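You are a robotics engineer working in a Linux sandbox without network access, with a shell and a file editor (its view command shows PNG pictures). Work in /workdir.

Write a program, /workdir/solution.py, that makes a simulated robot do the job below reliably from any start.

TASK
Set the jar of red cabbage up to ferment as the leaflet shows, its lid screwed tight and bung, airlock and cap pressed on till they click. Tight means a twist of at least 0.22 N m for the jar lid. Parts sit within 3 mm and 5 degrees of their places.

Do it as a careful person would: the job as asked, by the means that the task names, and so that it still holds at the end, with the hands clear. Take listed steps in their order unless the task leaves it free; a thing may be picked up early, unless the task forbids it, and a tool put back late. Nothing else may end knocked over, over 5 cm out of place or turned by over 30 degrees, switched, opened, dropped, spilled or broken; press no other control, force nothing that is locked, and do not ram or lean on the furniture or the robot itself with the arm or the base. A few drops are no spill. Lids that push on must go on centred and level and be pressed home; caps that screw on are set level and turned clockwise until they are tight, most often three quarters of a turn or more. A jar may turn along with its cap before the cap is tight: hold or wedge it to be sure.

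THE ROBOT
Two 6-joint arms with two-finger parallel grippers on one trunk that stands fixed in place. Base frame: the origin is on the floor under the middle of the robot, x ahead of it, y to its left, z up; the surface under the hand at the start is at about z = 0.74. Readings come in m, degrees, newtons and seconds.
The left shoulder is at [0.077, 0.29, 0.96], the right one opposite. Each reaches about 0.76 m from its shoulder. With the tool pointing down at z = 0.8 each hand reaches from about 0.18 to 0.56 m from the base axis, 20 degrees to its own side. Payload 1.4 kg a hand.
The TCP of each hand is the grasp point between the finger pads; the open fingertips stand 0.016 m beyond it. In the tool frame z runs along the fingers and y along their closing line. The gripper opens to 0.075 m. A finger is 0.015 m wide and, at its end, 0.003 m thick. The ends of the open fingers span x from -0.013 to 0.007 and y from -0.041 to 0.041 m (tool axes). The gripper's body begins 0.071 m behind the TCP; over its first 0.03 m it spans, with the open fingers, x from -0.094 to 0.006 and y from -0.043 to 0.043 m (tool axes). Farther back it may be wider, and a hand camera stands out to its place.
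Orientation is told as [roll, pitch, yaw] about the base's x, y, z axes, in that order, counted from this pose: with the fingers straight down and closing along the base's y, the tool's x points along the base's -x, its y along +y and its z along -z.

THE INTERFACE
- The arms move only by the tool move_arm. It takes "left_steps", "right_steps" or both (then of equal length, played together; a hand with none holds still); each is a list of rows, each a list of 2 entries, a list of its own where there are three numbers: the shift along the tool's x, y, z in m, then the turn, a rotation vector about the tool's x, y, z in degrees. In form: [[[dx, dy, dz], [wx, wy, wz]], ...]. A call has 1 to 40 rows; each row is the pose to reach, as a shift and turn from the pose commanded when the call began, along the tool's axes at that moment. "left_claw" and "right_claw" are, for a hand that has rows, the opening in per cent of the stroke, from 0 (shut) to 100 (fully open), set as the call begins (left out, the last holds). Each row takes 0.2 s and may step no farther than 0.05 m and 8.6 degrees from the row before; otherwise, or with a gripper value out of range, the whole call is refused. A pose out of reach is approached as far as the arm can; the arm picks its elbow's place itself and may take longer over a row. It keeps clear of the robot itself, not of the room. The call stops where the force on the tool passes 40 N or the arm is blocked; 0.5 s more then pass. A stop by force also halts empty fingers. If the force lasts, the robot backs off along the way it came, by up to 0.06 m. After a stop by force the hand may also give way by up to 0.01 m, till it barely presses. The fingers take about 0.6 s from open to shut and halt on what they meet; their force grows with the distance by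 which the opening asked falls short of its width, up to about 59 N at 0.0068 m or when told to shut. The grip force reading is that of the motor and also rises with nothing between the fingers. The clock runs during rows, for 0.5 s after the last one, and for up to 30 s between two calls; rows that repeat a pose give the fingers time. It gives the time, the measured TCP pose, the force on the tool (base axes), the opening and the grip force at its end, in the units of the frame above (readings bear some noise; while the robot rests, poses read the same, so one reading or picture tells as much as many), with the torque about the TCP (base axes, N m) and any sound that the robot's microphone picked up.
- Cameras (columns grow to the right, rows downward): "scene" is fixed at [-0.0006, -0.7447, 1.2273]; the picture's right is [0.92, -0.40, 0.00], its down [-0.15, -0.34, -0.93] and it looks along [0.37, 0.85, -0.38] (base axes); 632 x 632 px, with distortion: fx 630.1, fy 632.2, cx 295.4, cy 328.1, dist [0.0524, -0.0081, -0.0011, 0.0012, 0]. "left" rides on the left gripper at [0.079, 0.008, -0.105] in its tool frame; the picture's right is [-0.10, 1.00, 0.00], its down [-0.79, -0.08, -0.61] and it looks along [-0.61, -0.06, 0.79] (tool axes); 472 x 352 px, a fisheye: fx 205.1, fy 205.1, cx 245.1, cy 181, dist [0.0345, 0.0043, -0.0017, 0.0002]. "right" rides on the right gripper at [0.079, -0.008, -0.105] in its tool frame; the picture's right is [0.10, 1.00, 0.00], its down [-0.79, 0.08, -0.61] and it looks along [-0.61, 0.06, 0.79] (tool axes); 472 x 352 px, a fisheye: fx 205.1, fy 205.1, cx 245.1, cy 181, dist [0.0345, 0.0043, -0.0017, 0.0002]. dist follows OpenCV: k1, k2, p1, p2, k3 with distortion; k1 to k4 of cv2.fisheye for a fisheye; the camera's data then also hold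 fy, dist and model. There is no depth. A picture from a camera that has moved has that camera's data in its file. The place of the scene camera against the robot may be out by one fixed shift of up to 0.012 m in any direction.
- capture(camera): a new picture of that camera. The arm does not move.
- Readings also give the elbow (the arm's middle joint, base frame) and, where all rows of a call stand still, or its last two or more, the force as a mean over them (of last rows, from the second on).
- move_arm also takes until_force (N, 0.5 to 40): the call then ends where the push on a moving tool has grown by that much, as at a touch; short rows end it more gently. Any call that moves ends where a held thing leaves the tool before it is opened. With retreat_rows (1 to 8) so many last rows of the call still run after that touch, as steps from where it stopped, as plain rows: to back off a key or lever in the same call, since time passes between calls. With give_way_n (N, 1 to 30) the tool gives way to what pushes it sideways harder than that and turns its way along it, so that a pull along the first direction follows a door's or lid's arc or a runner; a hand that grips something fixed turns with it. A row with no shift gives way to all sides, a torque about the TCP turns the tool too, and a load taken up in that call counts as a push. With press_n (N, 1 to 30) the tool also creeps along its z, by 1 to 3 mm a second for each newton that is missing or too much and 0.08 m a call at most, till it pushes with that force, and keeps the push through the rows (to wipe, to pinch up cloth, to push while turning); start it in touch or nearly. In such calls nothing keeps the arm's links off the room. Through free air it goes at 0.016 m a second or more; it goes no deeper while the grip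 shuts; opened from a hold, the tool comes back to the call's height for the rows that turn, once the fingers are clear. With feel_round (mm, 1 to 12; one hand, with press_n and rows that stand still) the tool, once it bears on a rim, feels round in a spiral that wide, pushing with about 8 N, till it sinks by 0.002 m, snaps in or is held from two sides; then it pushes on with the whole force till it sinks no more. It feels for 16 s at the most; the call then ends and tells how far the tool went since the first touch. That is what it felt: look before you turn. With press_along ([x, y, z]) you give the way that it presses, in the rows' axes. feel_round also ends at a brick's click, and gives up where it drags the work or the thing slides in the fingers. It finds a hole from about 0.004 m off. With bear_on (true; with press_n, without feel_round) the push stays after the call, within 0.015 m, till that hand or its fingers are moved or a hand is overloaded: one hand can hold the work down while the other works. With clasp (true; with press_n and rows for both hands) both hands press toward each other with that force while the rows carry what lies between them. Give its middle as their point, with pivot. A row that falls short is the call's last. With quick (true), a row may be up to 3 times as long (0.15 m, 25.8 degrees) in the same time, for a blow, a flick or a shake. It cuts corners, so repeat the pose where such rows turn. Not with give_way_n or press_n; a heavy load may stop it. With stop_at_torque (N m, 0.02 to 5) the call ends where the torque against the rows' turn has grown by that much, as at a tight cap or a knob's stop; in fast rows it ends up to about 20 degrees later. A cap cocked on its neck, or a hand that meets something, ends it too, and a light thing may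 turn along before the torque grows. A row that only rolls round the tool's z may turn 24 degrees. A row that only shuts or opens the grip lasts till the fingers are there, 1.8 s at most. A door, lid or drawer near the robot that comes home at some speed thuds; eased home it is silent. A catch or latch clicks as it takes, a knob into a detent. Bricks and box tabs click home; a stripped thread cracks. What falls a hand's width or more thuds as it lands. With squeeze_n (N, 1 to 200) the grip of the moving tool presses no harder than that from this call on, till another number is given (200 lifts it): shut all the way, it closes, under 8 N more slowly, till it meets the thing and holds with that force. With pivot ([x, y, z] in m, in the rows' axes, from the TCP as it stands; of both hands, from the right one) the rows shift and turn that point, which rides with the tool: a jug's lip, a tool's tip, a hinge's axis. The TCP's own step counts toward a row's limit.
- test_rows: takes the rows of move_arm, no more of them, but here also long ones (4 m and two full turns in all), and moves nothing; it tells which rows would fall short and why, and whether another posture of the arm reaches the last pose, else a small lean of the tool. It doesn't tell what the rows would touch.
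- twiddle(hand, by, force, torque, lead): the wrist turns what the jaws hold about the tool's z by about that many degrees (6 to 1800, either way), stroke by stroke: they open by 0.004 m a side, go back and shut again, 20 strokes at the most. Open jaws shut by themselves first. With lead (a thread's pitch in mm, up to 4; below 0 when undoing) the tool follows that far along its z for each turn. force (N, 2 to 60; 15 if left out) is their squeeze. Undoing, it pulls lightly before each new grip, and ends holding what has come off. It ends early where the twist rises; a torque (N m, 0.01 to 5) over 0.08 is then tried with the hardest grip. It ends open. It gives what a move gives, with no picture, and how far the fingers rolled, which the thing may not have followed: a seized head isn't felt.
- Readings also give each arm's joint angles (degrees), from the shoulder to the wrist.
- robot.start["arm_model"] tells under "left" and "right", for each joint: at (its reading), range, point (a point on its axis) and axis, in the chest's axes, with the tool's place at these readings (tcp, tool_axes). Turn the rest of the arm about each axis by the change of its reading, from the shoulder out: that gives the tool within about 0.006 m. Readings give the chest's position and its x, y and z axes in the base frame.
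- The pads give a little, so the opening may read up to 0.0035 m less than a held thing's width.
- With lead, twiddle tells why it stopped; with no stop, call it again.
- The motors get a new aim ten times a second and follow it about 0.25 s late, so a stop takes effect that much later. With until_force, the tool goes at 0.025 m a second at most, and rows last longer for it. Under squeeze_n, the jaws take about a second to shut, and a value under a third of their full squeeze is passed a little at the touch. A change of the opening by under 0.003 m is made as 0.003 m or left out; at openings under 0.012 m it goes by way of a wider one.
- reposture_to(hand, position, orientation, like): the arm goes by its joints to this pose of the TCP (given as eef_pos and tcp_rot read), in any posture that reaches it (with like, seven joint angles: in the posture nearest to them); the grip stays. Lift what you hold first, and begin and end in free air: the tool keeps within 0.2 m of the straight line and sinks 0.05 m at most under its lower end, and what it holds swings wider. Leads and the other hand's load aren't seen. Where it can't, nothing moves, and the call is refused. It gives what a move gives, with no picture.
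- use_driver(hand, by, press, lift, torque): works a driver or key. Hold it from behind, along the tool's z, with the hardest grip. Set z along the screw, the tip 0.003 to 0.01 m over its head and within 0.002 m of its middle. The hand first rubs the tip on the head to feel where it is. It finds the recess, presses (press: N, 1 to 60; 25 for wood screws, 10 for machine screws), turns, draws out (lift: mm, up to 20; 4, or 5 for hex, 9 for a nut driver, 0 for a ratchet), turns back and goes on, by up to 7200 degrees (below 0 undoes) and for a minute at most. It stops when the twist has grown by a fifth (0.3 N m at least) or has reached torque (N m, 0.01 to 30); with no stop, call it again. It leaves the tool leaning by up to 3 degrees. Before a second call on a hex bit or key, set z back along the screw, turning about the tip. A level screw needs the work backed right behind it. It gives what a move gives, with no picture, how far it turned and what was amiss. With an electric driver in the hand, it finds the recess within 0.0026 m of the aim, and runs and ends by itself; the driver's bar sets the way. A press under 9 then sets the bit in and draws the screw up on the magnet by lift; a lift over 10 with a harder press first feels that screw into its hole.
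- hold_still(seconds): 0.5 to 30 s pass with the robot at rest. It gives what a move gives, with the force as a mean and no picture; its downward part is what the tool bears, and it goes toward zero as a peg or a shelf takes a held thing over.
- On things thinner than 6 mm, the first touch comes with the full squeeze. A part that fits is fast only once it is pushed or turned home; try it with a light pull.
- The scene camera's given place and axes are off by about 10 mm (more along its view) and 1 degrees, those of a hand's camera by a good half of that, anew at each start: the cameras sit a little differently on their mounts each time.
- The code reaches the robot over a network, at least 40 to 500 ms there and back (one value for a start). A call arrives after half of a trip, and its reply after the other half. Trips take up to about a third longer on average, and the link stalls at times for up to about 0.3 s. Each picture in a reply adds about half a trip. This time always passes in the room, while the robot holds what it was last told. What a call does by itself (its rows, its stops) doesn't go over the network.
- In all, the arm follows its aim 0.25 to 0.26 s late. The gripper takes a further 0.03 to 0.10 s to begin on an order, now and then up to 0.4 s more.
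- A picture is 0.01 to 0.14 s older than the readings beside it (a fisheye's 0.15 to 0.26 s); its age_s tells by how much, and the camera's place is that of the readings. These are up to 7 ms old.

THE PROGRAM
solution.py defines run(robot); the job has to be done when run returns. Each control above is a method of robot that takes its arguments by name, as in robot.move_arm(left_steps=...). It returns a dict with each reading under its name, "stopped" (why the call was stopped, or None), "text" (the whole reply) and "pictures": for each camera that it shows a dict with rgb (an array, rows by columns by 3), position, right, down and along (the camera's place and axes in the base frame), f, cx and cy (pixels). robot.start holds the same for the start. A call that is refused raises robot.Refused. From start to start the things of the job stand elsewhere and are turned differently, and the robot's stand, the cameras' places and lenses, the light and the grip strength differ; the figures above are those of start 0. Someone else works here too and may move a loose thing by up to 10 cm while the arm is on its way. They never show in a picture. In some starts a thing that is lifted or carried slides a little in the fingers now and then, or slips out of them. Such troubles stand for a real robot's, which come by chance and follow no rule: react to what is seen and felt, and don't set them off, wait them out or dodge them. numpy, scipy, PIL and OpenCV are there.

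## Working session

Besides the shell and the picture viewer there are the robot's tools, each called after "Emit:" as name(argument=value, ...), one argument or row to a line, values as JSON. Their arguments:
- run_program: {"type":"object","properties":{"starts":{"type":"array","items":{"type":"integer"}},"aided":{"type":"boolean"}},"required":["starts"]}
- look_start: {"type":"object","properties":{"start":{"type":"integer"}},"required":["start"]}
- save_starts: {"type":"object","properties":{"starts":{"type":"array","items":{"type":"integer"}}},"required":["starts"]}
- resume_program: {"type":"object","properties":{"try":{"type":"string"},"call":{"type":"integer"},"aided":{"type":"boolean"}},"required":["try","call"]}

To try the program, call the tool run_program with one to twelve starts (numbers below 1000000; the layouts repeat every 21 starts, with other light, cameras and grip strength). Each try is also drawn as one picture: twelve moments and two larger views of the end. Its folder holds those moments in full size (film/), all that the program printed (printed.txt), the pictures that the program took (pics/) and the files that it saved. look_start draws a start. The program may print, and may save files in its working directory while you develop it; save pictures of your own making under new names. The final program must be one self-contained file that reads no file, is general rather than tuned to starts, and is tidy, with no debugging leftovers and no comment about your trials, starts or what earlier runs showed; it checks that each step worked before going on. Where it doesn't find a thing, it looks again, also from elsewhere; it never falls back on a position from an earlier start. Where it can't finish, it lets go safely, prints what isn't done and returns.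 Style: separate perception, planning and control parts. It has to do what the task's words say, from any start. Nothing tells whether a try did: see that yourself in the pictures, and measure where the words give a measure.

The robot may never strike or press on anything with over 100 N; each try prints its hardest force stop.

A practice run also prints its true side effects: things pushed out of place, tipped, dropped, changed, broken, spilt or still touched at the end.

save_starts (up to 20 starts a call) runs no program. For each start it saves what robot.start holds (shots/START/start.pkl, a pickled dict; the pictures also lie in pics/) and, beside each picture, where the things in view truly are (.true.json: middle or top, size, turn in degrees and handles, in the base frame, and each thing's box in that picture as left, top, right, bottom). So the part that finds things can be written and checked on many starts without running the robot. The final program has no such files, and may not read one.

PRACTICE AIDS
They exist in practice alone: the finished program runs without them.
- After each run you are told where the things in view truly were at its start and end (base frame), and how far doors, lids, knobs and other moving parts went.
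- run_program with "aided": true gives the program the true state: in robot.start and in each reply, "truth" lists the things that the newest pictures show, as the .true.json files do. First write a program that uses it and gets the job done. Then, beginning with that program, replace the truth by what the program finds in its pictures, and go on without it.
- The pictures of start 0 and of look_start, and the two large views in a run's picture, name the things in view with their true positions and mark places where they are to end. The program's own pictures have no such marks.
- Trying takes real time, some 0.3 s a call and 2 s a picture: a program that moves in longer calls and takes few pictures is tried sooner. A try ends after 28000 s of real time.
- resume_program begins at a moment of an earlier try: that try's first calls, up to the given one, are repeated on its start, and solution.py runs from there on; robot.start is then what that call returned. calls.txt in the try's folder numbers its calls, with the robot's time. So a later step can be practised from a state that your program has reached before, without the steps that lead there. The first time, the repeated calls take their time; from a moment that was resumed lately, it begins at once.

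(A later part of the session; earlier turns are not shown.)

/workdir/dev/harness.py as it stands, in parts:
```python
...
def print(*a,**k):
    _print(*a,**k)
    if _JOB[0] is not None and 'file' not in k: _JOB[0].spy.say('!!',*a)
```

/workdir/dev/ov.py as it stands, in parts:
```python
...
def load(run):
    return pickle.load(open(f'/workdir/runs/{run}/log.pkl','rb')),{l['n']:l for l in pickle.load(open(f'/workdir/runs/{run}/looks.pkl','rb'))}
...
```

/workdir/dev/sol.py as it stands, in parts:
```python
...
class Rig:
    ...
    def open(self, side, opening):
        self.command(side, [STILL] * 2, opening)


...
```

```bash
cd /workdir && cat src/50_task.py
```

```text
# =============================================================================
# The task
# =============================================================================

# Poses to survey the table from, for the left arm: bearing and distance from its base, height, twist, tilt.
SURVEY_POSES = np.array([(-35, 0.22, 1.03, -30, 0), (-25, 0.30, 1.04, 0, 10), (-10, 0.40, 1.05, 35, 25),
                         (10, 0.28, 1.03, -40, 8), (30, 0.22, 1.03, 0, 5), (60, 0.30, 1.03, -30, 7),
                         (75, 0.28, 1.02, 10, 5)])
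# What is added to them from one search to the next, so that each looks from elsewhere.
SURVEY_CHANGES = np.array([(0, 0, 0, 0, 0), (-8, 0.04, 0.01, 15, 8), (12, 0.06, 0.02, -20, 15),
                           (-12, 0.0, -0.03, -25, 5)])

# What each part goes onto, and heights of its bottom over the table: where it first meets that,
# where it has surely gone in, where the hand must be able to take it, and where it ends.
Fit = namedtuple("Fit", "base entry inside lowest rest")
FITS = {
    "grid": Fit("jar", 0.150, 0.140, 0.100, 0.100),
    "weight 1": Fit("grid", 0.146, 0.136, 0.134, 0.104),
    "weight 2": Fit("grid", 0.146, 0.136, 0.134, 0.120),
    "lid": Fit("jar", 0.150, 0.1465, 0.1385, 0.1385),
    "bung": Fit("lid", 0.1715, 0.1685, 0.157, 0.157),
    "airlock": Fit("bung", 0.187, 0.181, 0.165, 0.165),
    "float": Fit("airlock", 0.245, 0.235, 0.230, 0.198),
    "cap": Fit("airlock", 0.245, 0.241, 0.232, 0.232),
}
PUSH_FITS, TIGHT_AT_ENTRY = ("bung", "airlock", "cap"), ("bung", "airlock")
STANDOFF = 0.022
# How far the opening fingers keep from the jar's neck, and from the airlock's rim, where they could catch.
NECK_BERTH, RIM_BERTH = 2 * MM, 4.5 * MM
# Where a part is aimed, ahead of and beside the middle of its base, one try after another till it goes in.
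# Most are short of it, since the soft wrist lets a part slide ahead once it touches.
AIMS = MM * np.array([(-0.3, 0, 0), (-1.6, 0, 0), (-0.8, 1.7, 0), (-0.8, -1.7, 0), (1.4, 0, 0), (-3, 0, 0),
                      (0.9, 2, 0), (0.9, -2, 0)])
# The cameras make a held part seem a little farther ahead than it is.
SEEMING_LEAD = MM * np.array([0.4, 0, 0])
ATTEMPTS = 7
TUG_FORCE, HARDEST_PUSH = 3, 32
THREAD_PITCH, THREAD_TURN = 0.004, 720 * DEG
CLOSING_TORQUE, TIGHT_TORQUE = 0.12, 0.37
LID_LIFT = 0.008


def survey_joints(side, bearing, distance, height, twist, tilt):
    bearing, twist = MIRROR[side] * bearing * DEG, MIRROR[side] * twist * DEG
    place = np.r_[ARM_BASE[side][:2] + distance * np.array([np.cos(bearing), np.sin(bearing)]), height]
    return solve_joints(side, pose(hand_rotation(bearing + twist, tilt * DEG), place))


def is_gripped(kind, width):
    return 0.75 * GRIPS[kind].width - 2 * MM < width < GRIPS[kind].width + 3 * MM


class Job:
    def __init__(self, robot):
        self.world = World()
        self.rig = Rig(robot, self.world)
        self.first = self.rig.moment_of({side: robot.start["pictures"][side] for side in SIDES})
        self.stack, self.fastened, self.lost, self.searched = ["jar"], set(), set(), set()
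        self.cameras, self.searches, self.handicaps = SIDES, 0, Counter()

    # ---- looking

    def scan(self):
        """Pictures of the table from several poses of each free hand."""
        rig, moments = self.rig, []
        free = [side for side in SIDES if self.world.held_by(side) is None]
        for side in free[::-1][:len(free) - 1]:
            rig.park(side)
        for side in free:
            for values in SURVEY_POSES + SURVEY_CHANGES[self.searches % len(SURVEY_CHANGES)]:
                q = survey_joints(side, *values)
                if joint_room(q) > 0 and rig.room(side).clearance(q)[0] > 0.02:
                    rig.travel(side, q, STROKE)
                    moments.append(rig.capture(side))
            rig.park(side)
        self.searches += 1
        return moments

    def survey(self):
        rig, world = self.rig, self.world
        moments = [self.first] + self.scan()
        for side in SIDES:
            views = [moment.views[side] for moment in moments if side in moment.views]
            world.mounts[side] = calibrate_mount(views, rig.width(side), rig.given_mounts[side])
        build_map(world, moments)
        self.locate(moments)

    def loose_things(self):
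        """The things that should be standing or lying on the table."""
        taken = self.stack[1:] + [self.world.held_by(side) for side in SIDES]
        return [name for name in ("jar",) + PARTS if name not in taken]

    def inspect(self, name):
        """Pictures of a thing on the table from close by and from several sides."""
        rig, thing, moments = self.rig, self.world.things[name], []
        for heading in np.array([-70, 0, 70]) * DEG:
            if plan := plan_close_view(self.world, middle_of(thing.kind, thing.pose), heading):
                side, hand = plan
                with suppress(Trouble):
                    rig.park(other_side(side))
                    rig.go(side, hand, STROKE)
                    moments.append(rig.capture(side))
                    self.world.aim_views(moments[-1])
        return moments

    def relocate(self, name, moments):
        """Put a loose thing where the pictures show it, if they do; returns whether they did."""
        world = self.world
        T = find_on_table(world, name, [view for moment in moments for view in moment.views.values()])
        if T is not None and name == "jar" and name in world.things:
            world.slide(self.stack, 10 * MM, (T - world.things[name].pose)[:3, 3] * [1, 1, 0])
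        elif T is not None:
            world.put(name, T, spread_on_table(T, 10))
        return T is not None

    def locate(self, moments):
        """Find the loose things that are lost, or that these pictures don't show where they were thought to be.

        A part that may have fallen is looked at closely; if it touches another thing, it may be propped up on that.
        """
        world = self.world
        for name in self.loose_things():
            fallen = name in self.lost and name != "jar"
            if fallen or sum(moment.shows(name) for moment in moments) < 2:
                if self.relocate(name, moments) and (fallen or name in TOPPLING):
                    moments = moments + self.inspect(name)
                    self.relocate(name, moments)
                    thing = world.things[name]
                    if elbow_room(world, name, middle_of(thing.kind, thing.pose)[:2]) < 0:
                        world.loosen(name, spread(0, 10, 12), height_of(thing.kind) / 2)
        world.observe(moments)
        self.lost = {name for name in self.loose_things() if not any(moment.shows(name) for moment in moments)}

    def find(self, name):
        """Search the table if anything has been lost from sight; this part and the jar have to turn up."""
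        needed = {name, "jar"}
        if self.lost & needed or self.lost - self.searched:
            moments = self.scan()
            self.searched |= self.lost
            self.world.observe(moments)
            self.locate(moments)
        if self.lost & needed:
            raise Trouble(f"the {min(self.lost & needed)} can't be found")

    def seek_fallen(self, name):
        """Look on the table for a part that has been left on the jar and doesn't show there."""
        moments = self.scan()
        self.world.observe(moments)
        if self.relocate(name, moments):
            self.stack.remove(name)
            self.lost.add(name)
            self.world.set_looks(name, self.world.things[name].kind)
            raise Trouble(f"the {name} has fallen off the jar")

    def look(self, *cameras, reaches=USUAL_REACHES):
        """Take pictures and refine the estimates, allowing for a slide of what the hands hold."""
        world = self.world
        moment = self.rig.capture(*(cameras or self.cameras))
        for side, view in moment.views.items():
            if name := world.held_by(side):
                world.follow_slide(name, view, GRIPS[world.things[name].kind].height)
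        world.observe([moment], reaches)
        self.lost.update(name for name in self.loose_things()[1:] if moment.misses(name))
        return moment

    def sight(self, name, deviation, *cameras, share=0.45, reaches=USUAL_REACHES):
        """Look, and make sure that a thing is about where it was thought to be."""
        group = self.stack if name in self.stack else [name]
        self.world.slide(group, deviation)
        moment = self.look(*cameras, reaches=reaches)
        name = group[0]
        self.lost.discard(name)
        if any(moment.shows(member, share) for member in group):
            return
        doubtful = name not in self.searched and (name != "jar" or moment.misses(name))
        if doubtful or self.world.has_moved(name, moment):
            self.lost.add(name)
            raise Trouble(f"the {name} isn't where it was")

    def post_observer(self, side, name):
        """Have the other hand's camera watch a part's place from the side, if it can."""
        rig, other, fit = self.rig, other_side(side), FITS[name]
        rig.opening[other] = STROKE
        below = 0 if name in PARTS[4:] else fit.entry
        view = plan_view(rig.room(other), self.seat(name, fit.entry)[:3, 3], rig.heading(side), below)
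        self.cameras = (side,)
        if view is not None:
            with suppress(Unreachable):
                rig.go(other, view, STROKE)
                self.cameras = SIDES

    # ---- picking up

    def seat(self, name, height, base=None):
        """Pose of a part at this height over the middle of what it goes onto, or of another base."""
        base = self.world.things[base or FITS[name].base]
        return standing(carry(base.pose, UP * height_of(base.kind)), TABLE_Z + height)

    def lifts(self, name):
        fit = FITS[name]
        return np.linspace(0, fit.entry + STANDOFF - fit.lowest, 3)

    def close_in(self, name, side, hand, opening):
        """Bring a hand down to its pose at a thing, by sight."""
        rig, thing = self.rig, self.world.things[name]
        hold = inverse(thing.pose) @ hand
        lift = UP * pick_lift(thing.kind, thing.pose)
        rig.park(other_side(side))
        rig.go(side, shifted(hand, lift), opening)
        self.sight(name, 4 * MM, side, share=0.7 if name in SLENDER else 0.45, reaches=WIDE_REACHES)
        if joint_room(self.world.joints_for(side, thing.pose @ hold)) < -2 * DEG:
            raise Unreachable(side, f"the {name} is harder to reach than it seemed")
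        rig.line(side, shifted(thing.pose @ hold, lift / 3))
        self.sight(name, 0.0, side, share=0.3)
        self.searched.discard(name)
        rig.settle(side, thing.pose @ hold, 1.2 * MM)

    def grasp(self, name, side, hand):
        thing = self.world.things[name]
        grip = GRIPS[thing.kind]
        self.close_in(name, side, hand, open_width(thing.kind, thing.pose))
        if not is_gripped(thing.kind, self.rig.shut(side, grip.squeeze)):
            raise Trouble(f"the fingers missed the {name}")
        if name in self.stack:
            self.stack.remove(name)
        else:
            thing.resting = thing.pose
        self.world.grip(name, side, self.rig.q, grip.height)

    def tug(self, name):
        """Pull a thing over the table to where it can be gripped."""
        rig, world, thing = self.rig, self.world, self.world.things[name]
        plan = plan_tug(world, name)
        if plan is None:
            raise Trouble(f"the {name} is out of reach")
        side, hand, opening, twist = plan
        self.close_in(name, side, hand, opening)
        hand, force = rig.tool(side), np.zeros(3)
        if opening:
            rig.shut(side, TUG_FORCE)
        else:
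            hand, force = shifted(hand, -HOOK_GAP * UP), -TUG_FORCE * UP
        path = [nudged(hand, share * twist) for share in np.r_[np.zeros(4), np.linspace(0, 1, 20)]]
        rig.lead(side, [rig.loaded_joints(side, T, FINGERTIP, force) for T in path])
        rig.open(side, opening)
        world.put(name, path[-1] @ inverse(hand) @ thing.pose, spread_on_table(thing.pose, 10))
        rig.lead(side, rig.way_to(side, world.joints_for(side, shifted(path[-1], 0.04 * UP))))
        self.sight(name, 0.0, side)

    def take(self, name):
        """Get a part into a hand in such a way that it can be fitted."""
        for _ in range(4):
            thing = self.world.things[name]
            plan = plan_pick(self.world, name, self.seat(name, FITS[name].lowest), self.lifts(name), self.handicaps)
            if plan is None:
                self.tug(name)
                continue
            lift = pick_lift(thing.kind, thing.pose)
            self.grasp(name, plan.side, plan.hand)
            self.withdraw(plan.side, lift)
            self.look(plan.side)
            if plan.relay is None:
                return
            self.put_down(name, plan.relay)
        raise Trouble(f"the {name} can't be gripped in a useful way")

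    # ---- carrying and putting down

    def hand_for(self, name, seat):
        """Tool pose near the present one at which a held thing is on the seat."""
        now = self.rig.pose_of(name)
        return pose(swing(now[:3, 2], seat[:3, 2]) @ now[:3, :3], seat[:3, 3]) @ inverse(self.world.things[name].pose)

    def release(self, name, deviations, rest=None):
        thing = self.world.things[name]
        side = thing.holder
        self.world.let_go(name, self.rig.q, deviations, rest)
        self.rig.open(side, GRIPS[thing.kind].width + 2 * RELEASE_PLAY)

    def withdraw(self, side, height=0.04):
        self.rig.line(side, shifted(self.rig.tool(side), UP * height))

    def put_down(self, name, *wishes):
        """Put a held thing on the table: at a pose wished for, else where it was, else at any free place.

        A part that is laid on its side may tip as the fingers open, and so is looked at closely.
        """
        rig, thing = self.rig, self.world.things[name]
        side = thing.holder
        spots = [*wishes, thing.resting, *relay_spots(self.world, name, thing.resting)]
        plan = plan_put_down(rig.room(side, laden=False), name, spots)
        if plan is None:
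            raise Trouble(f"there is no place for the {name}")
        spot, hand = plan
        touching = hand @ thing.pose
        rig.go(side, shifted(hand, 0.04 * UP))
        self.look(side)
        for height in (5 * MM, -1 * MM):
            rig.line(side, self.hand_for(name, shifted(touching, height * UP)))
        self.release(name, spread_on_table(spot, 3), spot)
        self.withdraw(side, pick_lift(thing.kind, spot))
        if name in TOPPLING and is_lying(spot):
            moments = self.inspect(name)
            self.relocate(name, moments)
            self.world.observe(moments)
        else:
            self.sight(name, 0.0, side)

    def over_seat(self, name):
        """Tool pose that has a held part over its place. If it is held too badly for that, it is put down."""
        thing, lifts = self.world.things[name], self.lifts(name)
        side = thing.holder
        hand = plan_place(self.rig.room(side, laden=False), thing.pose, self.seat(name, FITS[name].lowest), lifts)
        if hand is None:
            self.put_down(name)
            raise Unreachable(side, f"the {name} can't be fitted as it was held")
        return shifted(hand, lifts[-1] * UP)

    def bring(self, name):
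        """Carry a part over the jar, stopping short of it to see that it is still there."""
        rig, side = self.rig, self.world.things[name].holder
        hand = self.over_seat(name)
        short = shifted(hand, 0.04 * UP - 0.07 * outward(side, hand))
        rig.go(side, short if np.isfinite(rig.room(side).strain(short)) else hand)
        self.sight("jar", 4 * MM, side)
        rig.go(side, self.over_seat(name))
        self.post_observer(side, name)
        self.sight("jar", 2 * MM)

    # ---- fitting

    def offset(self, name, base=None):
        """Where the bottom of a part is: sideways from its place, and over the table."""
        return self.rig.pose_of(name)[:3, 3] - self.seat(name, 0, base)[:3, 3]

    def line_up(self, name, height, base, aim):
        """Hold a part upright at this height and off the middle of a base by aim, correcting by sight."""
        rig, thing = self.rig, self.world.things[name]
        for tolerance in np.linspace(0.5, 1.1, 6) * MM:
            goal = shifted(self.seat(name, height, base), aim)
            rig.settle(thing.holder, self.hand_for(name, goal), 0.7 * tolerance, thing.pose[:3, 3])
            if thing.kind == "weight" and height < FITS[name].entry:
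                self.world.slide(self.stack[1:], 1.5 * MM)
            self.look()
            tilt = angle_between(rig.pose_of(name)[:3, 2], UP)
            if length((self.offset(name, base) - aim)[:2]) < tolerance and tilt < (0.3 + tolerance / MM) * DEG:
                break

    def is_in(self, name):
        """Look whether a held part has gone into its place all round."""
        self.look()
        offset, tilt = self.offset(name), angle_between(self.rig.pose_of(name)[:3, 2], UP)
        high_side = offset[2] + SHAPES[self.world.things[name].kind][0][0] * max(tilt - 3 * DEG, 0)
        return length(offset[:2]) < 6 * MM and high_side < (FITS[name].entry + FITS[name].inside) / 2 + 0.3 * MM

    def enter(self, name):
        """Line a held part up over its place and lower it till it has gone in."""
        rig, fit, thing = self.rig, FITS[name], self.world.things[name]
        rig.sounds = ""
        for aim in AIMS @ rot_z(rig.heading(thing.holder)).T:
            self.line_up(name, fit.entry + 4.5 * MM, fit.base, aim)
            goal = shifted(self.seat(name, fit.inside - 1.5 * MM), aim)
            rig.line(thing.holder, self.hand_for(name, goal), step=3 * MM)
            if self.is_in(name):
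                return
            if name in TIGHT_AT_ENTRY:
                rig.press(thing.holder, thing.pose[:3, 3], 3, self.offset(name)[2] - fit.inside + 1 * MM)
                if self.is_in(name):
                    return
            self.withdraw(thing.holder, 6 * MM)
            self.world.loosen_in_hand(name, GRIPS[thing.kind].height, 0.7)
        self.withdraw(thing.holder)
        self.put_down(name)
        raise Trouble(f"the {name} doesn't go in")

    def lower(self, name):
        """Take a part that has gone in as far down as the fingers have room, and centre it there.

        A weight is centred in the jar, and so draws the grid there by its stem. As its hole has some play,
        the second weight is held a little to the far side of wherever the first has come to lie.
        """
        rig, world, fit = self.rig, self.world, FITS[name]
        thing = world.things[name]
        base = "jar" if thing.kind == "weight" else fit.base
        aim = rot_z(rig.heading(thing.holder)) @ SEEMING_LEAD
        if name == "weight 2":
            aim[:2] -= np.clip(0.5 * self.offset("weight 1", base)[:2], -0.7 * MM, 0.7 * MM)
        room = rig.room(thing.holder, laden=False)
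        room.opening = GRIPS[thing.kind].width + 2 * RELEASE_PLAY
        heights = np.arange(max(self.offset(name)[2], fit.rest + 2 * MM), fit.rest + 1.5 * MM, -1 * MM)
        hands = np.array([self.hand_for(name, self.seat(name, height)) for height in heights])
        q = world.joints_for(thing.holder, hands)
        berth = RIM_BERTH if name == "float" else NECK_BERTH
        free = ((room.clearance(q) > berth) & (joint_room(q) > 0)) | (heights > fit.lowest - 1.5 * MM)
        lowest = np.cumprod(free).sum() - 1
        rig.line(thing.holder, hands[lowest], step=6 * MM)
        self.line_up(name, heights[lowest], base, aim)

    def leave(self, name, height):
        """Let go of a part that stays on the jar at this height, and take the hand away."""
        world, fit = self.world, FITS[name]
        side = world.things[name].holder
        self.release(name, spread(1, 1, 1))
        world.attach(name, fit.base, height, spread(0.5, 1, 0.5))
        self.stack.append(name)
        self.withdraw(side, max(0.04, fit.entry - fit.lowest))

    def press_home(self, name):
        """Press a held part down till it clicks or the arm can do no more, and let go of it."""
        rig, thing, rest = self.rig, self.world.things[name], FITS[name].rest
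        rig.shut(thing.holder, 40)
        force = rig.press(thing.holder, thing.pose[:3, 3], HARDEST_PUSH, self.offset(name)[2] - rest + 5 * MM)
        if not rig.snapped() and not self.is_in(name):
            raise Trouble(f"the {name} has slipped off its seat")
        if rig.snapped() or force >= HARDEST_PUSH:
            self.fastened.add(name)
        self.leave(name, rest if name in self.fastened else max(self.offset(name)[2], rest))

    def press_again(self, name):
        plan = plan_press(self.world, name)
        if plan is None:
            raise Trouble(f"the {name} can't be gripped again")
        self.grasp(name, plan.side, plan.hand)
        self.rig.sounds = ""
        self.press_home(name)
        self.post_observer(plan.side, name)
        if name not in self.fastened:
            raise Trouble(f"the {name} didn't click")

    # ---- the lid

    def on_knob(self, heading, tilt, rise=0.0):
        lid = self.world.things["lid"].pose
        return standing(lid[:2, 3], lid[2, 3] + rise) @ hand_on("lid", heading, tilt)

    def turn_lid(self, stroke, torques):
        """One clockwise stroke, which adds its readings to torques. Returns whether the lid is tight.

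        Once the twist rises, the hand bears down on the jar so that this doesn't turn along.
        """
        rig, (side, tilt, first, last) = self.rig, stroke
        heading, twist = first, 0.0

        def rise(heading):
            return THREAD_PITCH * (heading - first) / (2 * np.pi)

        while heading > last + 1 * DEG and twist < TIGHT_TORQUE:
            closing = twist > CLOSING_TORQUE
            sweep = min(heading - last, (15 if not closing else 3 if twist < 0.3 else 2) * DEG)
            path = [rig.loaded_joints(side, self.on_knob(a, tilt, rise(a)), GRASP_POINT, -UP * (12 if closing else 3))
                    for a in np.linspace(heading, heading - sweep, 4)]
            rig.lead(side, rig.way_to(side, path[0]) + path[1:])
            heading -= sweep
            torques.append(rig.reply[side + "_ft_torque"][2])
            twist = min(torques[-1] - np.median(torques), np.inf if closing else TIGHT_TORQUE - 0.01)
        tight = twist >= TIGHT_TORQUE
        unloaded = self.on_knob(heading + 3 * DEG * tight, tilt, rise(heading))
        rig.lead(side, rig.way_to(side, self.world.joints_for(side, unloaded)))
        rig.open(side, KNOB_OPENING)
        self.world.slide(["lid"], 0.0, UP * rise(heading))
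        return tight

    def screw_lid(self):
        rig, world = self.rig, self.world
        stroke = plan_stroke(world, self.seat("lid", FITS["lid"].rest))
        if stroke is None:
            raise Trouble("no hand can turn the lid")
        side, tilt, first, last = stroke
        rig.park(other_side(side))
        rig.go(side, self.on_knob(first, tilt, 0.03), KNOB_OPENING)
        self.sight("lid", 4 * MM, side)
        rig.line(side, self.on_knob(first, tilt, LID_LIFT))
        torques = [0.0] * 3
        for _ in range(int(1.4 * THREAD_TURN / (first - last)) + 2):
            world.loosen("lid", spread(0.1, 1.5, 0.1))
            self.sight("lid", 2 * MM, side)
            rig.settle(side, self.on_knob(first, tilt), 1.2 * MM)
            if not is_gripped("lid", rig.shut(side, GRIPS["lid"].squeeze)):
                raise Trouble("the fingers missed the lid's knob")
            if self.turn_lid(stroke, torques):
                self.fastened.add("lid")
                self.withdraw(side)
                return self.post_observer(side, "lid")
            self.withdraw(side, LID_LIFT)
            headings = np.linspace(last, first, int((first - last) / (6 * DEG)) + 2)
            rig.follow(side, world.joints_for(side, self.on_knob(headings, tilt, LID_LIFT)))
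        raise Trouble("the lid doesn't get tight")

    # ---- the steps

    def check(self, name):
        """Make sure by eye that a part sits on the jar, low enough and level."""
        world, fit = self.world, FITS[name]
        if name == "float":
            world.set_looks(name, "sunk float")
        world.slide(self.stack, 2 * MM)
        if fit.base == "grid":
            world.slide(self.stack[1:], 2 * MM)
        world.attach(name, fit.base, fit.rest, spread(0.5 if name in self.fastened else 1.5, 3, 2))
        seen = self.look().shows(name)
        high, tilt = self.offset(name)[2] - fit.rest, angle_between(world.things[name].pose[:3, 2], UP)
        if seen and (high > 3 * MM or tilt > 5 * DEG):
            self.fastened.discard(name)
            raise Trouble(f"the {name} sits {high / MM:.0f} mm high and {tilt / DEG:.0f} degrees askew")
        if not seen and name not in self.fastened:
            self.seek_fallen(name)
        world.attach(name, fit.base, fit.rest, spread(0.3 if name in self.fastened else 1.0, 0.5, 0.3))
        if name in ("weight 2", "float"):
            for hidden in ("grid", "weight 1", "weight 2", name):
                world.set_looks(hidden)

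    def fit(self, name):
        """Do what is left to do for one part."""
        self.find(name)
        if name in self.stack and name not in self.fastened and not self.look().shows(name):
            self.seek_fallen(name)
        if name not in self.stack:
            if self.world.things[name].holder is None:
                self.take(name)
            self.bring(name)
            self.enter(name)
            if name in PUSH_FITS:
                self.press_home(name)
            elif name == "lid":
                self.leave(name, FITS[name].inside)
            else:
                self.lower(name)
                self.leave(name, FITS[name].rest)
        if name == "lid" and name not in self.fastened:
            self.screw_lid()
        if name in PUSH_FITS and name not in self.fastened:
            self.press_again(name)
        self.check(name)

    def note_slip(self, name):
        """A part has left the fingers: right over its place it has probably dropped in, elsewhere it is lost."""
        if length(self.offset(name)[:2]) < 5 * MM:
            self.leave(name, FITS[name].inside)
        else:
            self.world.let_go(name, self.rig.q, spread(1, 1, 1), standing((0, 0)))
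            self.lost.add(name)

    def recover(self):
        """Get both hands into free air, and note what they have lost."""
        rig, world = self.rig, self.world
        for side in SIDES:
            with suppress(Trouble):
                rig.relax(side)
                name = world.held_by(side)
                if name and not is_gripped(world.things[name].kind, rig.width(side)):
                    self.note_slip(name)
                if world.held_by(side) is None and rig.opening[side] == 0:
                    rig.open(side, min(rig.width(side) + 0.016, STROKE))
                if rig.room(side).clearance(rig.q[side])[0] < 0.03:
                    self.withdraw(side, 0.05)

    def complete(self, name):
        self.searched, self.handicaps = set(), Counter()
        for _ in range(ATTEMPTS):
            try:
                return self.fit(name)
            except Trouble as trouble:
                print(f"Fitting the {name}: {trouble}.")
                if isinstance(trouble, Unreachable):
                    self.handicaps[trouble.side] += 0.7
                self.recover()
        raise Trouble(f"the {name} could not be fitted")

    def finish(self):
        """Put down what the hands still hold and take them away from the work."""
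        for side in SIDES * 3:
            try:
                if name := self.world.held_by(side):
                    self.put_down(name)
                self.rig.park(side)
            except Trouble:
                self.recover()


def run(robot):
    job, left = Job(robot), list(PARTS)
    try:
        job.survey()
        while left:
            job.complete(left[0])
            left.pop(0)
    except Exception as trouble:
        print(f"Giving up ({trouble}). Not fitted: {', '.join(left)}.")
    job.finish()
```

```bash
cd /workdir && cat dev/offw.py; cat > dev/t_line.py <<'E'
import sys,pickle,numpy as np
d=sys.argv[1]
log=pickle.load(open(f'runs/{d}/log.pkl','rb'))
print(type(log),len(log)); 
e=log[100]
print(type(e), e.keys() if isinstance(e,dict) else [type(x) for x in e])
E
python3 dev/t_line.py 045_start1424; sed -n '420,700p' runs/045_start1424/trace.txt | grep -v "seen\|capture" | cut -c1-170 | head -120
```

```text
import sys,glob,re,pickle,os,numpy as np
np.set_printoptions(precision=0,suppress=True,linewidth=200,sign=' ',formatter={'float':lambda x:'%3.0f'%x})
def vec(s): return np.array([float(x) for x in s.split()])
rows=[]
for d in sorted(sum((glob.glob(f'/workdir/runs/{p}_*') for p in sys.argv[1:]),[])):
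    if not os.path.exists(d+'/trace.txt'): continue
    L=open(d+'/trace.txt').read().split('\n');held={};cp={}
    for l in L:
        m=re.search(r'held (grid|weight \d) true\[(.*?)\] tilt(\d+) est\[(.*?)\] tilt(\S+)',l)
        if m: held[m[1]]=(vec(m[2]),vec(m[4]))
        m=re.match(r'== checkpoint (\w+) (\d+)',l)
        if m: cp[m[1]]=int(m[2])
    if 'lid' not in cp: continue
    c=d+'/end.pkl'
    if not os.path.exists(c):
        log=pickle.load(open(d+'/log.pkl','rb'))
        pickle.dump([(n,kw,{k:v for k,v in r.items() if k not in('pictures','text','arm_model')}) for n,kw,r in log],open(c,'wb'))
    log=pickle.load(open(c,'rb'))
    def at(n):
        out={}
        for _,kw,r in log[:n+1]:
            T=r.get('truth',[]);J=[x for x in T if x['name']=='pickling jar']
            for x in T if J else []:
                o=(np.array(x['centre'])-J[0]['centre'])*1000
                if np.hypot(*o[:2])<8 and x['name'] in('pressing grid','pickle weight'): out['g' if 'grid' in x['name'] else 'w1' if o[2]<45 else 'w2']=o[:2]
        return out
    a,b,c2,e=at(cp['grid']),at(cp['weight1']),at(cp['weight2']),at(len(log))
    try: print(d[14:].ljust(13),'g',a['g'],'| w1 held',held['weight 1'][0],'g',b['g'],'w1',b['w1'],'| w2 held',held['weight 2'][0],'g',c2['g'],'w1',c2['w1'],'w2',c2['w2'],'| end',e['g'],e['w1'],e['w2'],'%.1f'%max(np.hypot(*v) for v in e.values()))
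    except KeyError: continue
    rows.append([a['g'],held['weight 1'][0][:2],b['g'],b['w1'],held['weight 2'][0][:2],c2['g'],c2['w1'],c2['w2'],e['g'],e['w1'],e['w2']])
R=np.array(rows);print(len(R),' '.join('%s %.2f'%(n,v) for n,v in zip('g w1held g w1 w2held g w1 w2 eg ew1 ew2'.split(),np.sqrt((R**2).sum(2).mean(0)))))
<class 'list'> 597
<class 'tuple'> [<class 'str'>, <class 'dict'>, <class 'dict'>]
#299 t542 move l n6 d[ 0.4 -0.2  0.2]  -> p[457.8 192.  917.9] F[3.3 0.1 5.5] M[-0.23, 0.17, 0.02] w44.4 g34  
#300 t544 move l n6 d[ 0.4 -0.2  0.2]  -> p[457.7 191.8 917.6] F[0.7 0.5 3.8] M[-0.27, 0.24, 0.06] w44.4 g34  
#301 t546 move l n6 d[ 0.4 -0.2  0.2]  -> p[457.9 192.2 917.3] F[-1.6  0.3  2.5] M[0.01, -0.14, 0.05] w44.4 g34  
#302 t549 move l n6 d[ 0.1 -0.1  0.1]  -> p[457.8 193.1 917.3] F[ 0.8 -1.   5. ] M[0.04, -0.23, 0.07] w44.4 g35  
#303 t550 move l n3 d[-0.2  0.7 -2.1]  -> p[457.6 192.6 917.8] F[ 3.4 -0.8  1.4] M[-0.14, 0.46, 0.05] w44.4 g34  
#304 t552 move l n2 d[0. 0. 0.] {'left_claw': 82.67} -> p[457.2 193.7 918.2] F[-0.6 -0.4 -0.1] M[-0.01, -0.02, -0.02] w62.4 g0  
#305 t553 move l n3 d[-1.   0.8 -8.4]  -> p[457.5 194.9 925.7] F[-0.3 -0.1 -0.6] M[0.0, -0.01, 0.02] w62.4 g0  
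#306 t559 move l n24 d[-1.4  1.1  0.2]  -> p[459.4 192.  924.7] F[ 0.7 -0.1 -0.2] M[-0.01, 0.0, -0.01] w62.4 g0  
#308 t561 move l n3 d[1.3 0.1 7.2]  -> p[457.8 193.2 917.4] F[ 1.3 -0.6  0.7] M[0.0, 0.0, 0.0] w62.4 g0  
#309 t563 move l n3 d[0. 0. 0.] {'squeeze_n': 40, 'left_claw': 0.0} -> p[458.  192.4 917.6] F[-0.2 -0.3  0.1] M[0.02, 0.0, 0.0] w44.8 g36  
#310 t566 move l n6 d[0.4 0.  1.9]  -> p[457.7 192.  917.2] F[-1.4  0.   0.4] M[0.05, -0.02, 0.03] w44.8 g35  
#311 t568 move l n6 d[ 0.4 -0.2  0.1]  -> p[457.5 192.1 917.1] F[ 1.4 -1.2  4. ] M[0.22, 0.18, 0.05] w44.8 g35  
#312 t570 move l n6 d[ 0.4 -0.2  0.1]  -> p[457.2 191.6 916.9] F[-2.5  0.4  0.9] M[0.08, -0.04, 0.06] w44.8 g35  
#313 t572 move l n6 d[ 0.4 -0.2  0.1]  -> p[457.2 192.  917. ] F[-1.5  0.2  1.1] M[0.01, -0.12, 0.02] w44.8 g35  
#314 t574 move l n6 d[ 0.4 -0.2  0.1]  -> p[457.  191.9 916.8] F[-2.3  1.2 -0.3] M[0.01, -0.1, 0.02] w44.8 g35  
#315 t576 move l n6 d[ 0.4 -0.2  0.2]  -> p[457.1 192.1 916.6] F[0.6 0.5 1.4] M[-0.19, 0.14, 0.05] w44.8 g34  
#316 t578 move l n6 d[ 0.4 -0.2  0.2]  -> p[457.1 193.  916.1] F[-0.6 -0.1  3. ] M[-0.03, -0.07, 0.05] w44.8 g35  
#317 t580 move l n6 d[ 0.4 -0.2  0.2]  -> p[457.  192.8 916. ] F[3.3 0.1 3.3] M[-0.16, 0.28, 0.06] w44.8 g35  
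#318 t582 move l n6 d[ 0.1 -0.1  0.1]  -> p[457.1 192.8 916. ] F[3.9 0.1 2. ] M[-0.08, 0.46, 0.01] w44.8 g34  
#319 t584 move l n3 d[-0.2  0.8 -2.1]  -> p[457.4 192.8 916.3] F[-3.4  1.5  0. ] M[-0.01, -0.33, 0.0] w44.8 g35  
#320 t586 move l n2 d[0. 0. 0.] {'left_claw': 82.67} -> p[457.8 192.5 917.4] F[ 0.1  0.2 -1.4] M[-0.01, -0.02, 0.03] w61.7 g0  
#321 t587 move l n3 d[-2.   1.2 -8.8]  -> p[458.3 192.9 925.6] F[-0.7  0.2 -0.6] M[0.01, -0.04, 0.01] w61.7 g0  
#322 t593 move l n24 d[-0.   0.7  0.9]  -> p[459.  192.6 923.9] F[ 1.8 -0.7  0.1] M[0.01, -0.02, -0.01] w61.7 g0  
#324 t595 move l n3 d[1.2 0.4 7.7]  -> p[458.8 192.9 917.4] F[ 1.4 -0.3  0.1] M[-0.01, 0.02, 0.01] w61.7 g0  
#325 t597 move l n3 d[0. 0. 0.] {'squeeze_n': 40, 'left_claw': 0.0} -> p[459.1 193.6 917.1] F[-0.2 -0.4 -0. ] M[0.06, 0.09, 0.0] w44.9 g36  
#326 t599 move l n6 d[0.7 0.7 2.7]  -> p[458.5 192.3 916.6] F[ 0.6 -0.1  4.7] M[-0.29, -0.24, 0.01] w44.9 g35  
#327 t602 move l n6 d[ 0.4 -0.2  0.1]  -> p[458.1 192.  916.5] F[ 0.6 -0.5  5.1] M[0.18, 0.18, -0.02] w44.9 g35  
#328 t604 move l n6 d[ 0.4 -0.2  0.1]  -> p[458.1 191.9 916.1] F[-1.8  0.2  3.9] M[0.03, -0.06, 0.06] w44.9 g35  
#329 t606 move l n6 d[ 0.4 -0.2  0.1]  -> p[458.  192.1 916.2] F[ 1.1 -1.   4.2] M[0.08, 0.02, 0.08] w44.9 g35  
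#330 t608 move l n6 d[ 0.4 -0.2  0.1]  -> p[457.9 191.6 915.8] F[-2.5  0.6  2.2] M[-0.01, -0.11, 0.04] w44.9 g36  
#331 t610 move l n6 d[ 0.4 -0.2  0.2]  -> p[457.7 191.7 915.6] F[0.3 0.2 4.4] M[-0.05, 0.0, -0.02] w44.9 g35  
#332 t612 move l n6 d[ 0.4 -0.2  0.2]  -> p[457.9 192.2 915.5] F[-1.6  0.2  2.1] M[0.03, -0.22, 0.04] w44.9 g35  
#333 t614 move l n6 d[ 0.4 -0.2  0.2]  -> p[457.6 191.9 915.1] F[-0.2  0.3  3.2] M[-0.08, -0.14, 0.08] w45.0 g36  
#334 t616 move l n6 d[ 0.1 -0.1  0.1]  -> p[457.6 192.  915.2] F[ 1.6 -0.5  4.6] M[-0.06, -0.02, 0.07] w45.0 g36  
#335 t618 move l n3 d[-0.2  0.7 -2.1]  -> p[457.6 192.8 915.4] F[-1.2 -0.1  0. ] M[0.03, -0.07, 0.03] w45.0 g36  
#336 t620 move l n2 d[0. 0. 0.] {'left_claw': 82.67} -> p[457.  193.1 915.4] F[-1.5  0.3 -0.8] M[-0.02, 0.0, 0.03] w62.0 g0  
#337 t621 move l n3 d[-1.5  0.7 -8.3]  -> p[456.8 193.6 922.5] F[ 0.2  0.2 -1.1] M[0.01, -0.03, 0.0] w62.0 g0  
#338 t627 move l n24 d[-0.7  1.5 -0.1]  -> p[459.2 191.7 924. ] F[ 0.4 -0.3  0.2] M[0.0, 0.01, -0.02] w62.0 g0  
#340 t629 move l n3 d[0.9 0.3 8.5]  -> p[459.1 192.5 917.2] F[ 0.1 -0.2  0.8] M[-0.01, 0.0, 0.02] w62.0 g0  
#341 t631 move l n3 d[0. 0. 0.] {'squeeze_n': 40, 'left_claw': 0.0} -> p[458.6 193.  916.3] F[ 0.7 -0.4  1.3] M[0.24, 0.27, -0.03] w45.0 g35  
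#342 t633 move l n6 d[0.6 0.8 3.3]  -> p[458.4 192.1 915. ] F[-0.7 -0.3  6.2] M[-0.06, -0.2, 0.05] w44.9 g35  
#343 t635 move l n6 d[ 0.4 -0.2  0.1]  -> p[458.3 192.1 915. ] F[ 0.2 -0.6  6.9] M[-0.02, 0.01, 0.02] w44.9 g35  
#344 t638 move l n6 d[ 0.4 -0.2  0.1]  -> p[458.  191.6 914.8] F[1.1 0.6 8.4] M[-0.09, 0.08, 0.04] w44.9 g35  
#345 t640 move l n6 d[ 0.4 -0.2  0.1]  -> p[457.5 191.7 914.4] F[1.1 0.2 5.7] M[-0.01, 0.07, 0.05] w44.9 g36  
#346 t642 move l n6 d[ 0.4 -0.2  0.1]  -> p[457.6 191.9 914.1] F[-2.7  0.3  4. ] M[-0.03, -0.11, 0.06] w44.9 g35  
#347 t644 move l n6 d[ 0.4 -0.2  0.2]  -> p[457.8 192.3 913.9] F[-1.9 -0.4  6.5] M[0.05, -0.18, 0.24] w44.9 g35  
#348 t646 move l n6 d[ 2.4 -1.5  6. ]  -> p[457.4 191.9 912.8] F[-1.5  0.4 13.4] M[-0.05, -0.06, 0.25] w44.9 g36  
#349 t648 move l n6 d[ 0.  -0.1  0. ]  -> p[457.3 191.9 912.7] F[-1.2  0.1 13.8] M[-0.05, -0.07, 0.31] w45.0 g35  
#350 t650 move l n6 d[ 0.  -0.1  0. ]  -> p[457.2 191.7 912.8] F[ 1.2  0.3 12.9] M[-0.15, 0.14, 0.33] w45.0 g36  
#351 t652 move l n6 d[ 0.  -0.1  0. ]  -> p[457.3 191.9 912.4] F[-1.4  0.9 13.7] M[0.0, -0.07, 0.34] w45.0 g35  
#352 t655 move l n6 d[ 0.  -0.1  0. ]  -> p[457.1 192.7 912.3] F[-0.7 -0.6 11.7] M[0.05, -0.14, 0.36] w45.0 g36  
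#353 t657 move l n6 d[ 0.  -0.1  0. ]  -> p[456.9 192.3 912.1] F[ 1.5 -1.1 14.9] M[-0.09, 0.08, 0.39] w45.0 g36  
#354 t659 move l n6 d[ 0.  -0.1  0. ]  -> p[457.2 191.9 911.9] F[-1.7  0.6 12.3] M[-0.02, -0.1, 0.41] w45.0 g35  
#355 t661 move l n6 d[ 0.  -0.1  0. ]  -> p[457.  192.1 911.4] F[-0.3  0.  11.8] M[-0.05, 0.01, 0.38] w44.9 g35  
#356 t663 move l n6 d[ 0.  -0.1  0. ]  -> p[457.3 192.7 911. ] F[ 0.5 -0.7 11.6] M[-0.01, -0.03, 0.33] w44.8 g35  
#357 t665 move l n6 d[ 0.  -0.1  0. ]  -> p[457.2 192.  910.8] F[ 1.8  0.1 11.7] M[-0.08, 0.02, 0.33] w44.5 g32  
#358 t667 move l n6 d[ 0.  -0.1  0. ]  -> p[457.2 191.1 910.2] F[ 2.3  0.6 11.5] M[-0.28, 0.5, 0.22] w44.2 g35  
#359 t670 move l n6 d[ 0.  -0.1  0. ]  -> p[457.2 191.  910. ] F[ 0.4 -0.3 10.1] M[-0.1, 0.19, 0.46] w43.8 g34  
#360 t671 move l n4 d[-1.3  2.9 -8.5]  -> p[458.3 191.9 911.7] F[-1.8 -0.5 -0.2] M[-0.01, -0.36, 0.03] w43.8 g33  
#361 t673 move l n2 d[0. 0. 0.] {'left_claw': 82.67} -> p[457.2 192.2 912.7] F[-1.5  0.7 -0.6] M[0.02, 0.0, -0.01] w61.8 g0  
#362 t675 move l n6 d[ -7.3  -0.5 -38.6]  -> p[458.9 192.7 952.7] F[-2.   0.6 -0.8] M[0.0, -0.02, 0.03] w61.8 g0  
#363 t682 move r n30 d[422.3 452.1   5.8] {'right_claw': 100.0} -> p[311.9 104.2 945.9] F[-0.2 -0.2  0.4] M[0.0, 0.02, 0.01] w75.0 g0  
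   check lid true[  0.   0. 155.] tilt0 est[  0.1  -0.1 156.4] tilt0.2 err[ 0.1 -0.1  1.4] [('lid', np.int64(130), np.int64(129)), ('lid', np.int64(174), np.int64(144))]
===== lid true[  0.   0. 155.] tilt0 est[  0.    0.  154.9] tilt0.0 err[ 0.   0.  -0.1]
== checkpoint lid 365
===== bung
-- grasp bung left
#366 t691 move r n29 d[ 278.2 -467.2 -293.7]  -> p[ 225.4 -495.6 1060.1] F[ 0.  -0.2 -0.2] M[0.01, 0.04, 0.0] w75.0 g0  
#367 t695 move l n17 d[-175.  -258.   180.9] {'left_claw': 58.67} -> p[266.8 -77.7 811.2] F[-0.3  0.1  0.8] M[-0.01, -0.03, 0.0] w43.8 g0  
!! Fitting the bung: the bung isn't where it was.
-- recover
#369 t697 move l n3 d[ 0.2 -0.2 -0.7]  -> p[266.7 -77.7 811.1] F[-0.1 -0.1  0.4] M[0.01, -0.01, -0.02] w43.8 g0  
#370 t700 move l n7 d[ -7.5  -0.2 -49.3]  -> p[268.1 -79.6 858.9] F[ 0.3 -0.4 -0.5] M[-0.01, 0.03, -0.02] w43.8 g0  
#371 t701 move r n3 d[-0.3  0.5  0.1]  -> p[ 225.4 -495.6 1060.3] F[0.5 0.1 0.1] M[-0.04, 0.0, -0.02] w75.0 g0  
-- scan
#372 t704 move l n12 d[ 153.6   87.3 -205. ] {'left_claw': 100.0} -> p[ 248.2  123.8 1041.7] F[ 0.7 -0.6  0.8] M[-0.01, -0.02, -0.01] w74.8 g0  
#374 t708 move l n9 d[-58.6  77.   -1. ] {'left_claw': 100.0} -> p[ 343.1  114.3 1050. ] F[-1.   1.  -0.7] M[0.02, -0.04, -0.01] w74.8 g0  
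#376 t712 move l n11 d[-110.    88.7   25.1] {'left_claw': 100.0} -> p[ 480.2  162.6 1060.1] F[-2.2  1.1 -1.6] M[0.0, 0.01, 0.02] w74.8 g0  
#378 t716 move l n16 d[ 15.7 178.2  13.4] {'left_claw': 100.0} -> p[ 378.9  311.4 1038.1] F[1.4 0.  0.9] M[0.03, 0.0, -0.01] w74.8 g0  
#380 t720 move l n12 d[101.2  49.1 -29.8] {'left_claw': 100.0} -> p[ 302.3  399.3 1041.6] F[1.1 0.4 0.6] M[0.01, -0.01, 0.02] w74.8 g0  
#382 t724 move l n9 d[-73.8 155.1  17.7] {'left_claw': 100.0} -> p[ 268.9  566.5 1038.8] F[-1.2 -1.  -1. ] M[0.01, 0.02, 0.02] w74.8 g0  
#384 t728 move l n11 d[51.2 72.6 -3.8] {'left_claw': 100.0} -> p[ 183.6  594.  1029.2] F[0.6 1.3 0.8] M[0.01, -0.03, 0.0] w74.8 g0  
#386 t731 move l n9 d[ 90.4 -36.8 -52.2]  -> p[ 224.8  496.7 1061.1] F[0.9 0.6 0.8] M[0.03, 0.0, 0.02] w74.8 g0  
#387 t736 move r n19 d[265.6 258.5 -52. ] {'right_claw': 100.0} -> p[ 251.6 -122.8 1041.7] F[-0.9 -0.4 -0.7] M[0.01, 0.03, 0.02] w75.0 g0  
#389 t739 move r n9 d[-57.5 -75.7  -1.2] {'right_claw': 100.0} -> p[ 343.  -113.2 1049.6] F[-1.  -1.  -1.2] M[-0.02, 0.04, -0.02] w75.0 g0  
#391 t743 move r n11 d[-110.1  -89.1   24.7] {'right_claw': 100.0} -> p[ 477.4 -162.2 1060.8] F[-1.9 -1.1 -1.2] M[-0.03, 0.02, -0.02] w75.0 g0  
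#393 t748 move r n16 d[  15.5 -177.6   14.1] {'right_claw': 100.0} -> p[ 379.8 -310.2 1036.8] F[ 1.4 -0.4  0.8] M[-0.02, -0.01, -0.01] w75.0 g0  
#395 t752 move r n12 d[101.7 -49.4 -30.7] {'right_claw': 100.0} -> p[ 302.4 -397.  1037.8] F[ 1.3 -0.3  0.5] M[-0.03, -0.03, 0.03] w75.0 g0  
#397 t755 move r n9 d[ -75.  -156.    15.6] {'right_claw': 100.0} -> p[ 268.7 -565.3 1044.3] F[ 0.6 -0.9  0.7] M[-0.02, 0.02, 0.01] w75.0 g0  
#399 t759 move r n11 d[ 51.4 -73.   -1.1] {'right_claw': 100.0} -> p[ 186.2 -596.3 1028.3] F[ 0.2 -1.6  0.9] M[0.0, -0.02, -0.01] w75.0 g0  
#401 t762 move r n9 d[ 91.2  35.5 -53.2]  -> p[ 225.6 -496.7 1059.9] F[ 0.6 -0.6  0.7] M[-0.03, 0.01, -0.02] w75.0 g0  
#402 t770 move l n30 d[ 386.  -411.1  161.4] {'left_claw': 100.0} -> p[325.9 -19.5 803.8] F[ 0.  -0.3  0.6] M[-0.04, 0.02, -0.05] w74.8 g0  
#404 t775 move l n15 d[-25.2   3.8  15.6] {'left_claw': 100.0} -> p[338.9 -47.2 811.3] F[-0.9  1.1  0.1] M[0.01, 0.02, -0.01] w74.8 g0  
#406 t782 move l n28 d[   1.7  546.8 -266.3]  -> p[ 225.7  495.9 1060.6] F[0.2 0.6 0.3] M[-0.04, -0.04, 0.03] w74.8 g0  
#407 t788 move r n22 d[329.8 352.8 188.3] {'right_claw': 100.0} -> p[321.6 -63.9 796.2] F[-0.3  0.2  0.4] M[0.03, -0.03, 0.0] w75.0 g0  
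-- grasp bung left
#409 t796 move r n21 d[ 141.2  -33.1 -496.2]  -> p[ 224.2 -496.7 1059. ] F[-0.4  0.1 -0.5] M[0.01, 0.01, 0.01] w75.0 g0  
#410 t802 move l n30 d[ 388.7 -432.6  153. ] {'left_claw': 58.67} -> p[339.8 -40.  810.8] F[-1.   1.3  0.4] M[0.0, -0.02, 0.02] w43.7 g0  
#412 t805 move l n4 d[ 3.6  1.3 22.9]  -> p[340.1 -39.7 789.1] F[-0.8  0.5  0.6] M[0.0, 0.01, -0.02] w43.7 g0  
#414 t808 move l n4 d[ 2.   1.5 12.8]  -> p[341.9 -38.8 775.4] F[-0.2 -0.2  0.5] M[-0.01, 0.02, 0.01] w43.7 g0  
#415 t810 move l n3 d[0. 0. 0.] {'squeeze_n': 25, 'left_claw': 0.0} -> p[341.6 -38.7 774.7] F[-0.2 -0.1  0.2] M[0.0, 0.0, 0.0] w23.8 g21  
#416 t812 move l n6 d[ -5.4  -0.8 -36.2]  -> p[341.9 -38.1 811.7] F[ 0.1  0.1 -0.5] M[0.02, 0.01, 0.03] w23.8 g21  
   slid [-0.8  0.  -0.6] 0.0
   held bung true[-117. -231.   52.] tilt0 est[-117.5 -233.6   53.3] tilt0.9 err[-0.5 -2.6  1.3] inhand [ 0.1 -0.1  6.7] sd [1.5 0.3 2.2]
-- bring bung
#418 t816 move l n13 d[ 125.4  195.6 -218.7]  -> p[ 392.8  210.9 1006.5] F[ 0.9 -0.   0.1] M[0.02, 0.02, -0.05] w23.8 g21  
   held bung true[-66.  19. 249.] tilt1 est[-65.2  18.8 250.7] tilt1.1 err[ 0.8 -0.2  1.7] inhand [-0.1 -0.1  6.7] sd [1.4 0.3 2.1]
#420 t819 move l n6 d[-62.3  -0.5  50.1]  -> p[454.9 193.5 965.7] F[-1.8  0.4 -1. ] M[-0.01, -0.04, 0.0] w23.8 g21  
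#421 t826 move r n27 d[327.9 505.3  11.1] {'right_claw': 100.0} -> p[407.6  72.2 966.4] F[-0.7 -0.2  0.8] M[-0.01, 0.03, 0.0] w75.0 g0  
   held bung true[ -3.   2. 209.] tilt0 est[ -2.6   1.6 210. ] tilt0.7 err[ 0.4 -0.4  1. ] inhand [ 0.1 -0.1  6.4] sd [0.5 0.2 0.6]
-- enter bung
#424 t829 move l n4 d[ 1.6 -0.4 18.5]  -> p[456.8 193.2 945.9] F[ 0.8 -0.3 -0.1] M[0.02, 0.0, 0.0] w26.6 g26  
#425 t831 move l n3 d[-0.4 -0.4 -0.3]  -> p[457.8 192.3 946.1] F[-1.6  0.2 -0.8] M[-0.01, 0.01, 0.0] w26.6 g27  
#426 t832 move l n3 d[ 0.2 -0.1 -0.3]  -> p[457.7 191.5 947.5] F[-2.1  0.9 -0.7] M[0.02, -0.02, 0.02] w26.6 g27  
#427 t834 move l n3 d[0.4 0.3 0.4]  -> p[457.7 191.5 947.6] F[-1.4  0.1 -0.9] M[-0.03, -0.02, 0.01] w26.6 g26  
#428 t836 move l n3 d[0.4 0.3 0.4]  -> p[457.7 191.7 947.1] F[-0.6  0.4 -0.4] M[0.01, 0.04, 0.04] w26.6 g26  
#429 t837 move l n3 d[0.3 0.2 0.2]  -> p[457.4 191.7 945.5] F[ 0.9 -0.3  0.8] M[0.01, -0.02, 0.01] w26.6 g26  
#430 t838 move l n3 d[ 0.1  0.2 -0.6]  -> p[457.5 192.1 945.6] F[ 0.8 -0.3  0.1] M[-0.02, 0.0, 0.02] w26.6 g26  
   held bung true[  0.   0. 189.] tilt0 est[ -0.2   0.3 190.1] tilt0.3 err[-0.2  0.3  1.1] inhand [ 0.5 -0.1  6.3] sd [0.4 0.2 0.5]
#433 t842 move l n5 d[1.  0.1 8.5]  -> p[458.1 192.6 939.6] F[ 1.2 -0.4  0.7] M[0.0, 0.03, -0.01] w26.6 g26  
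```

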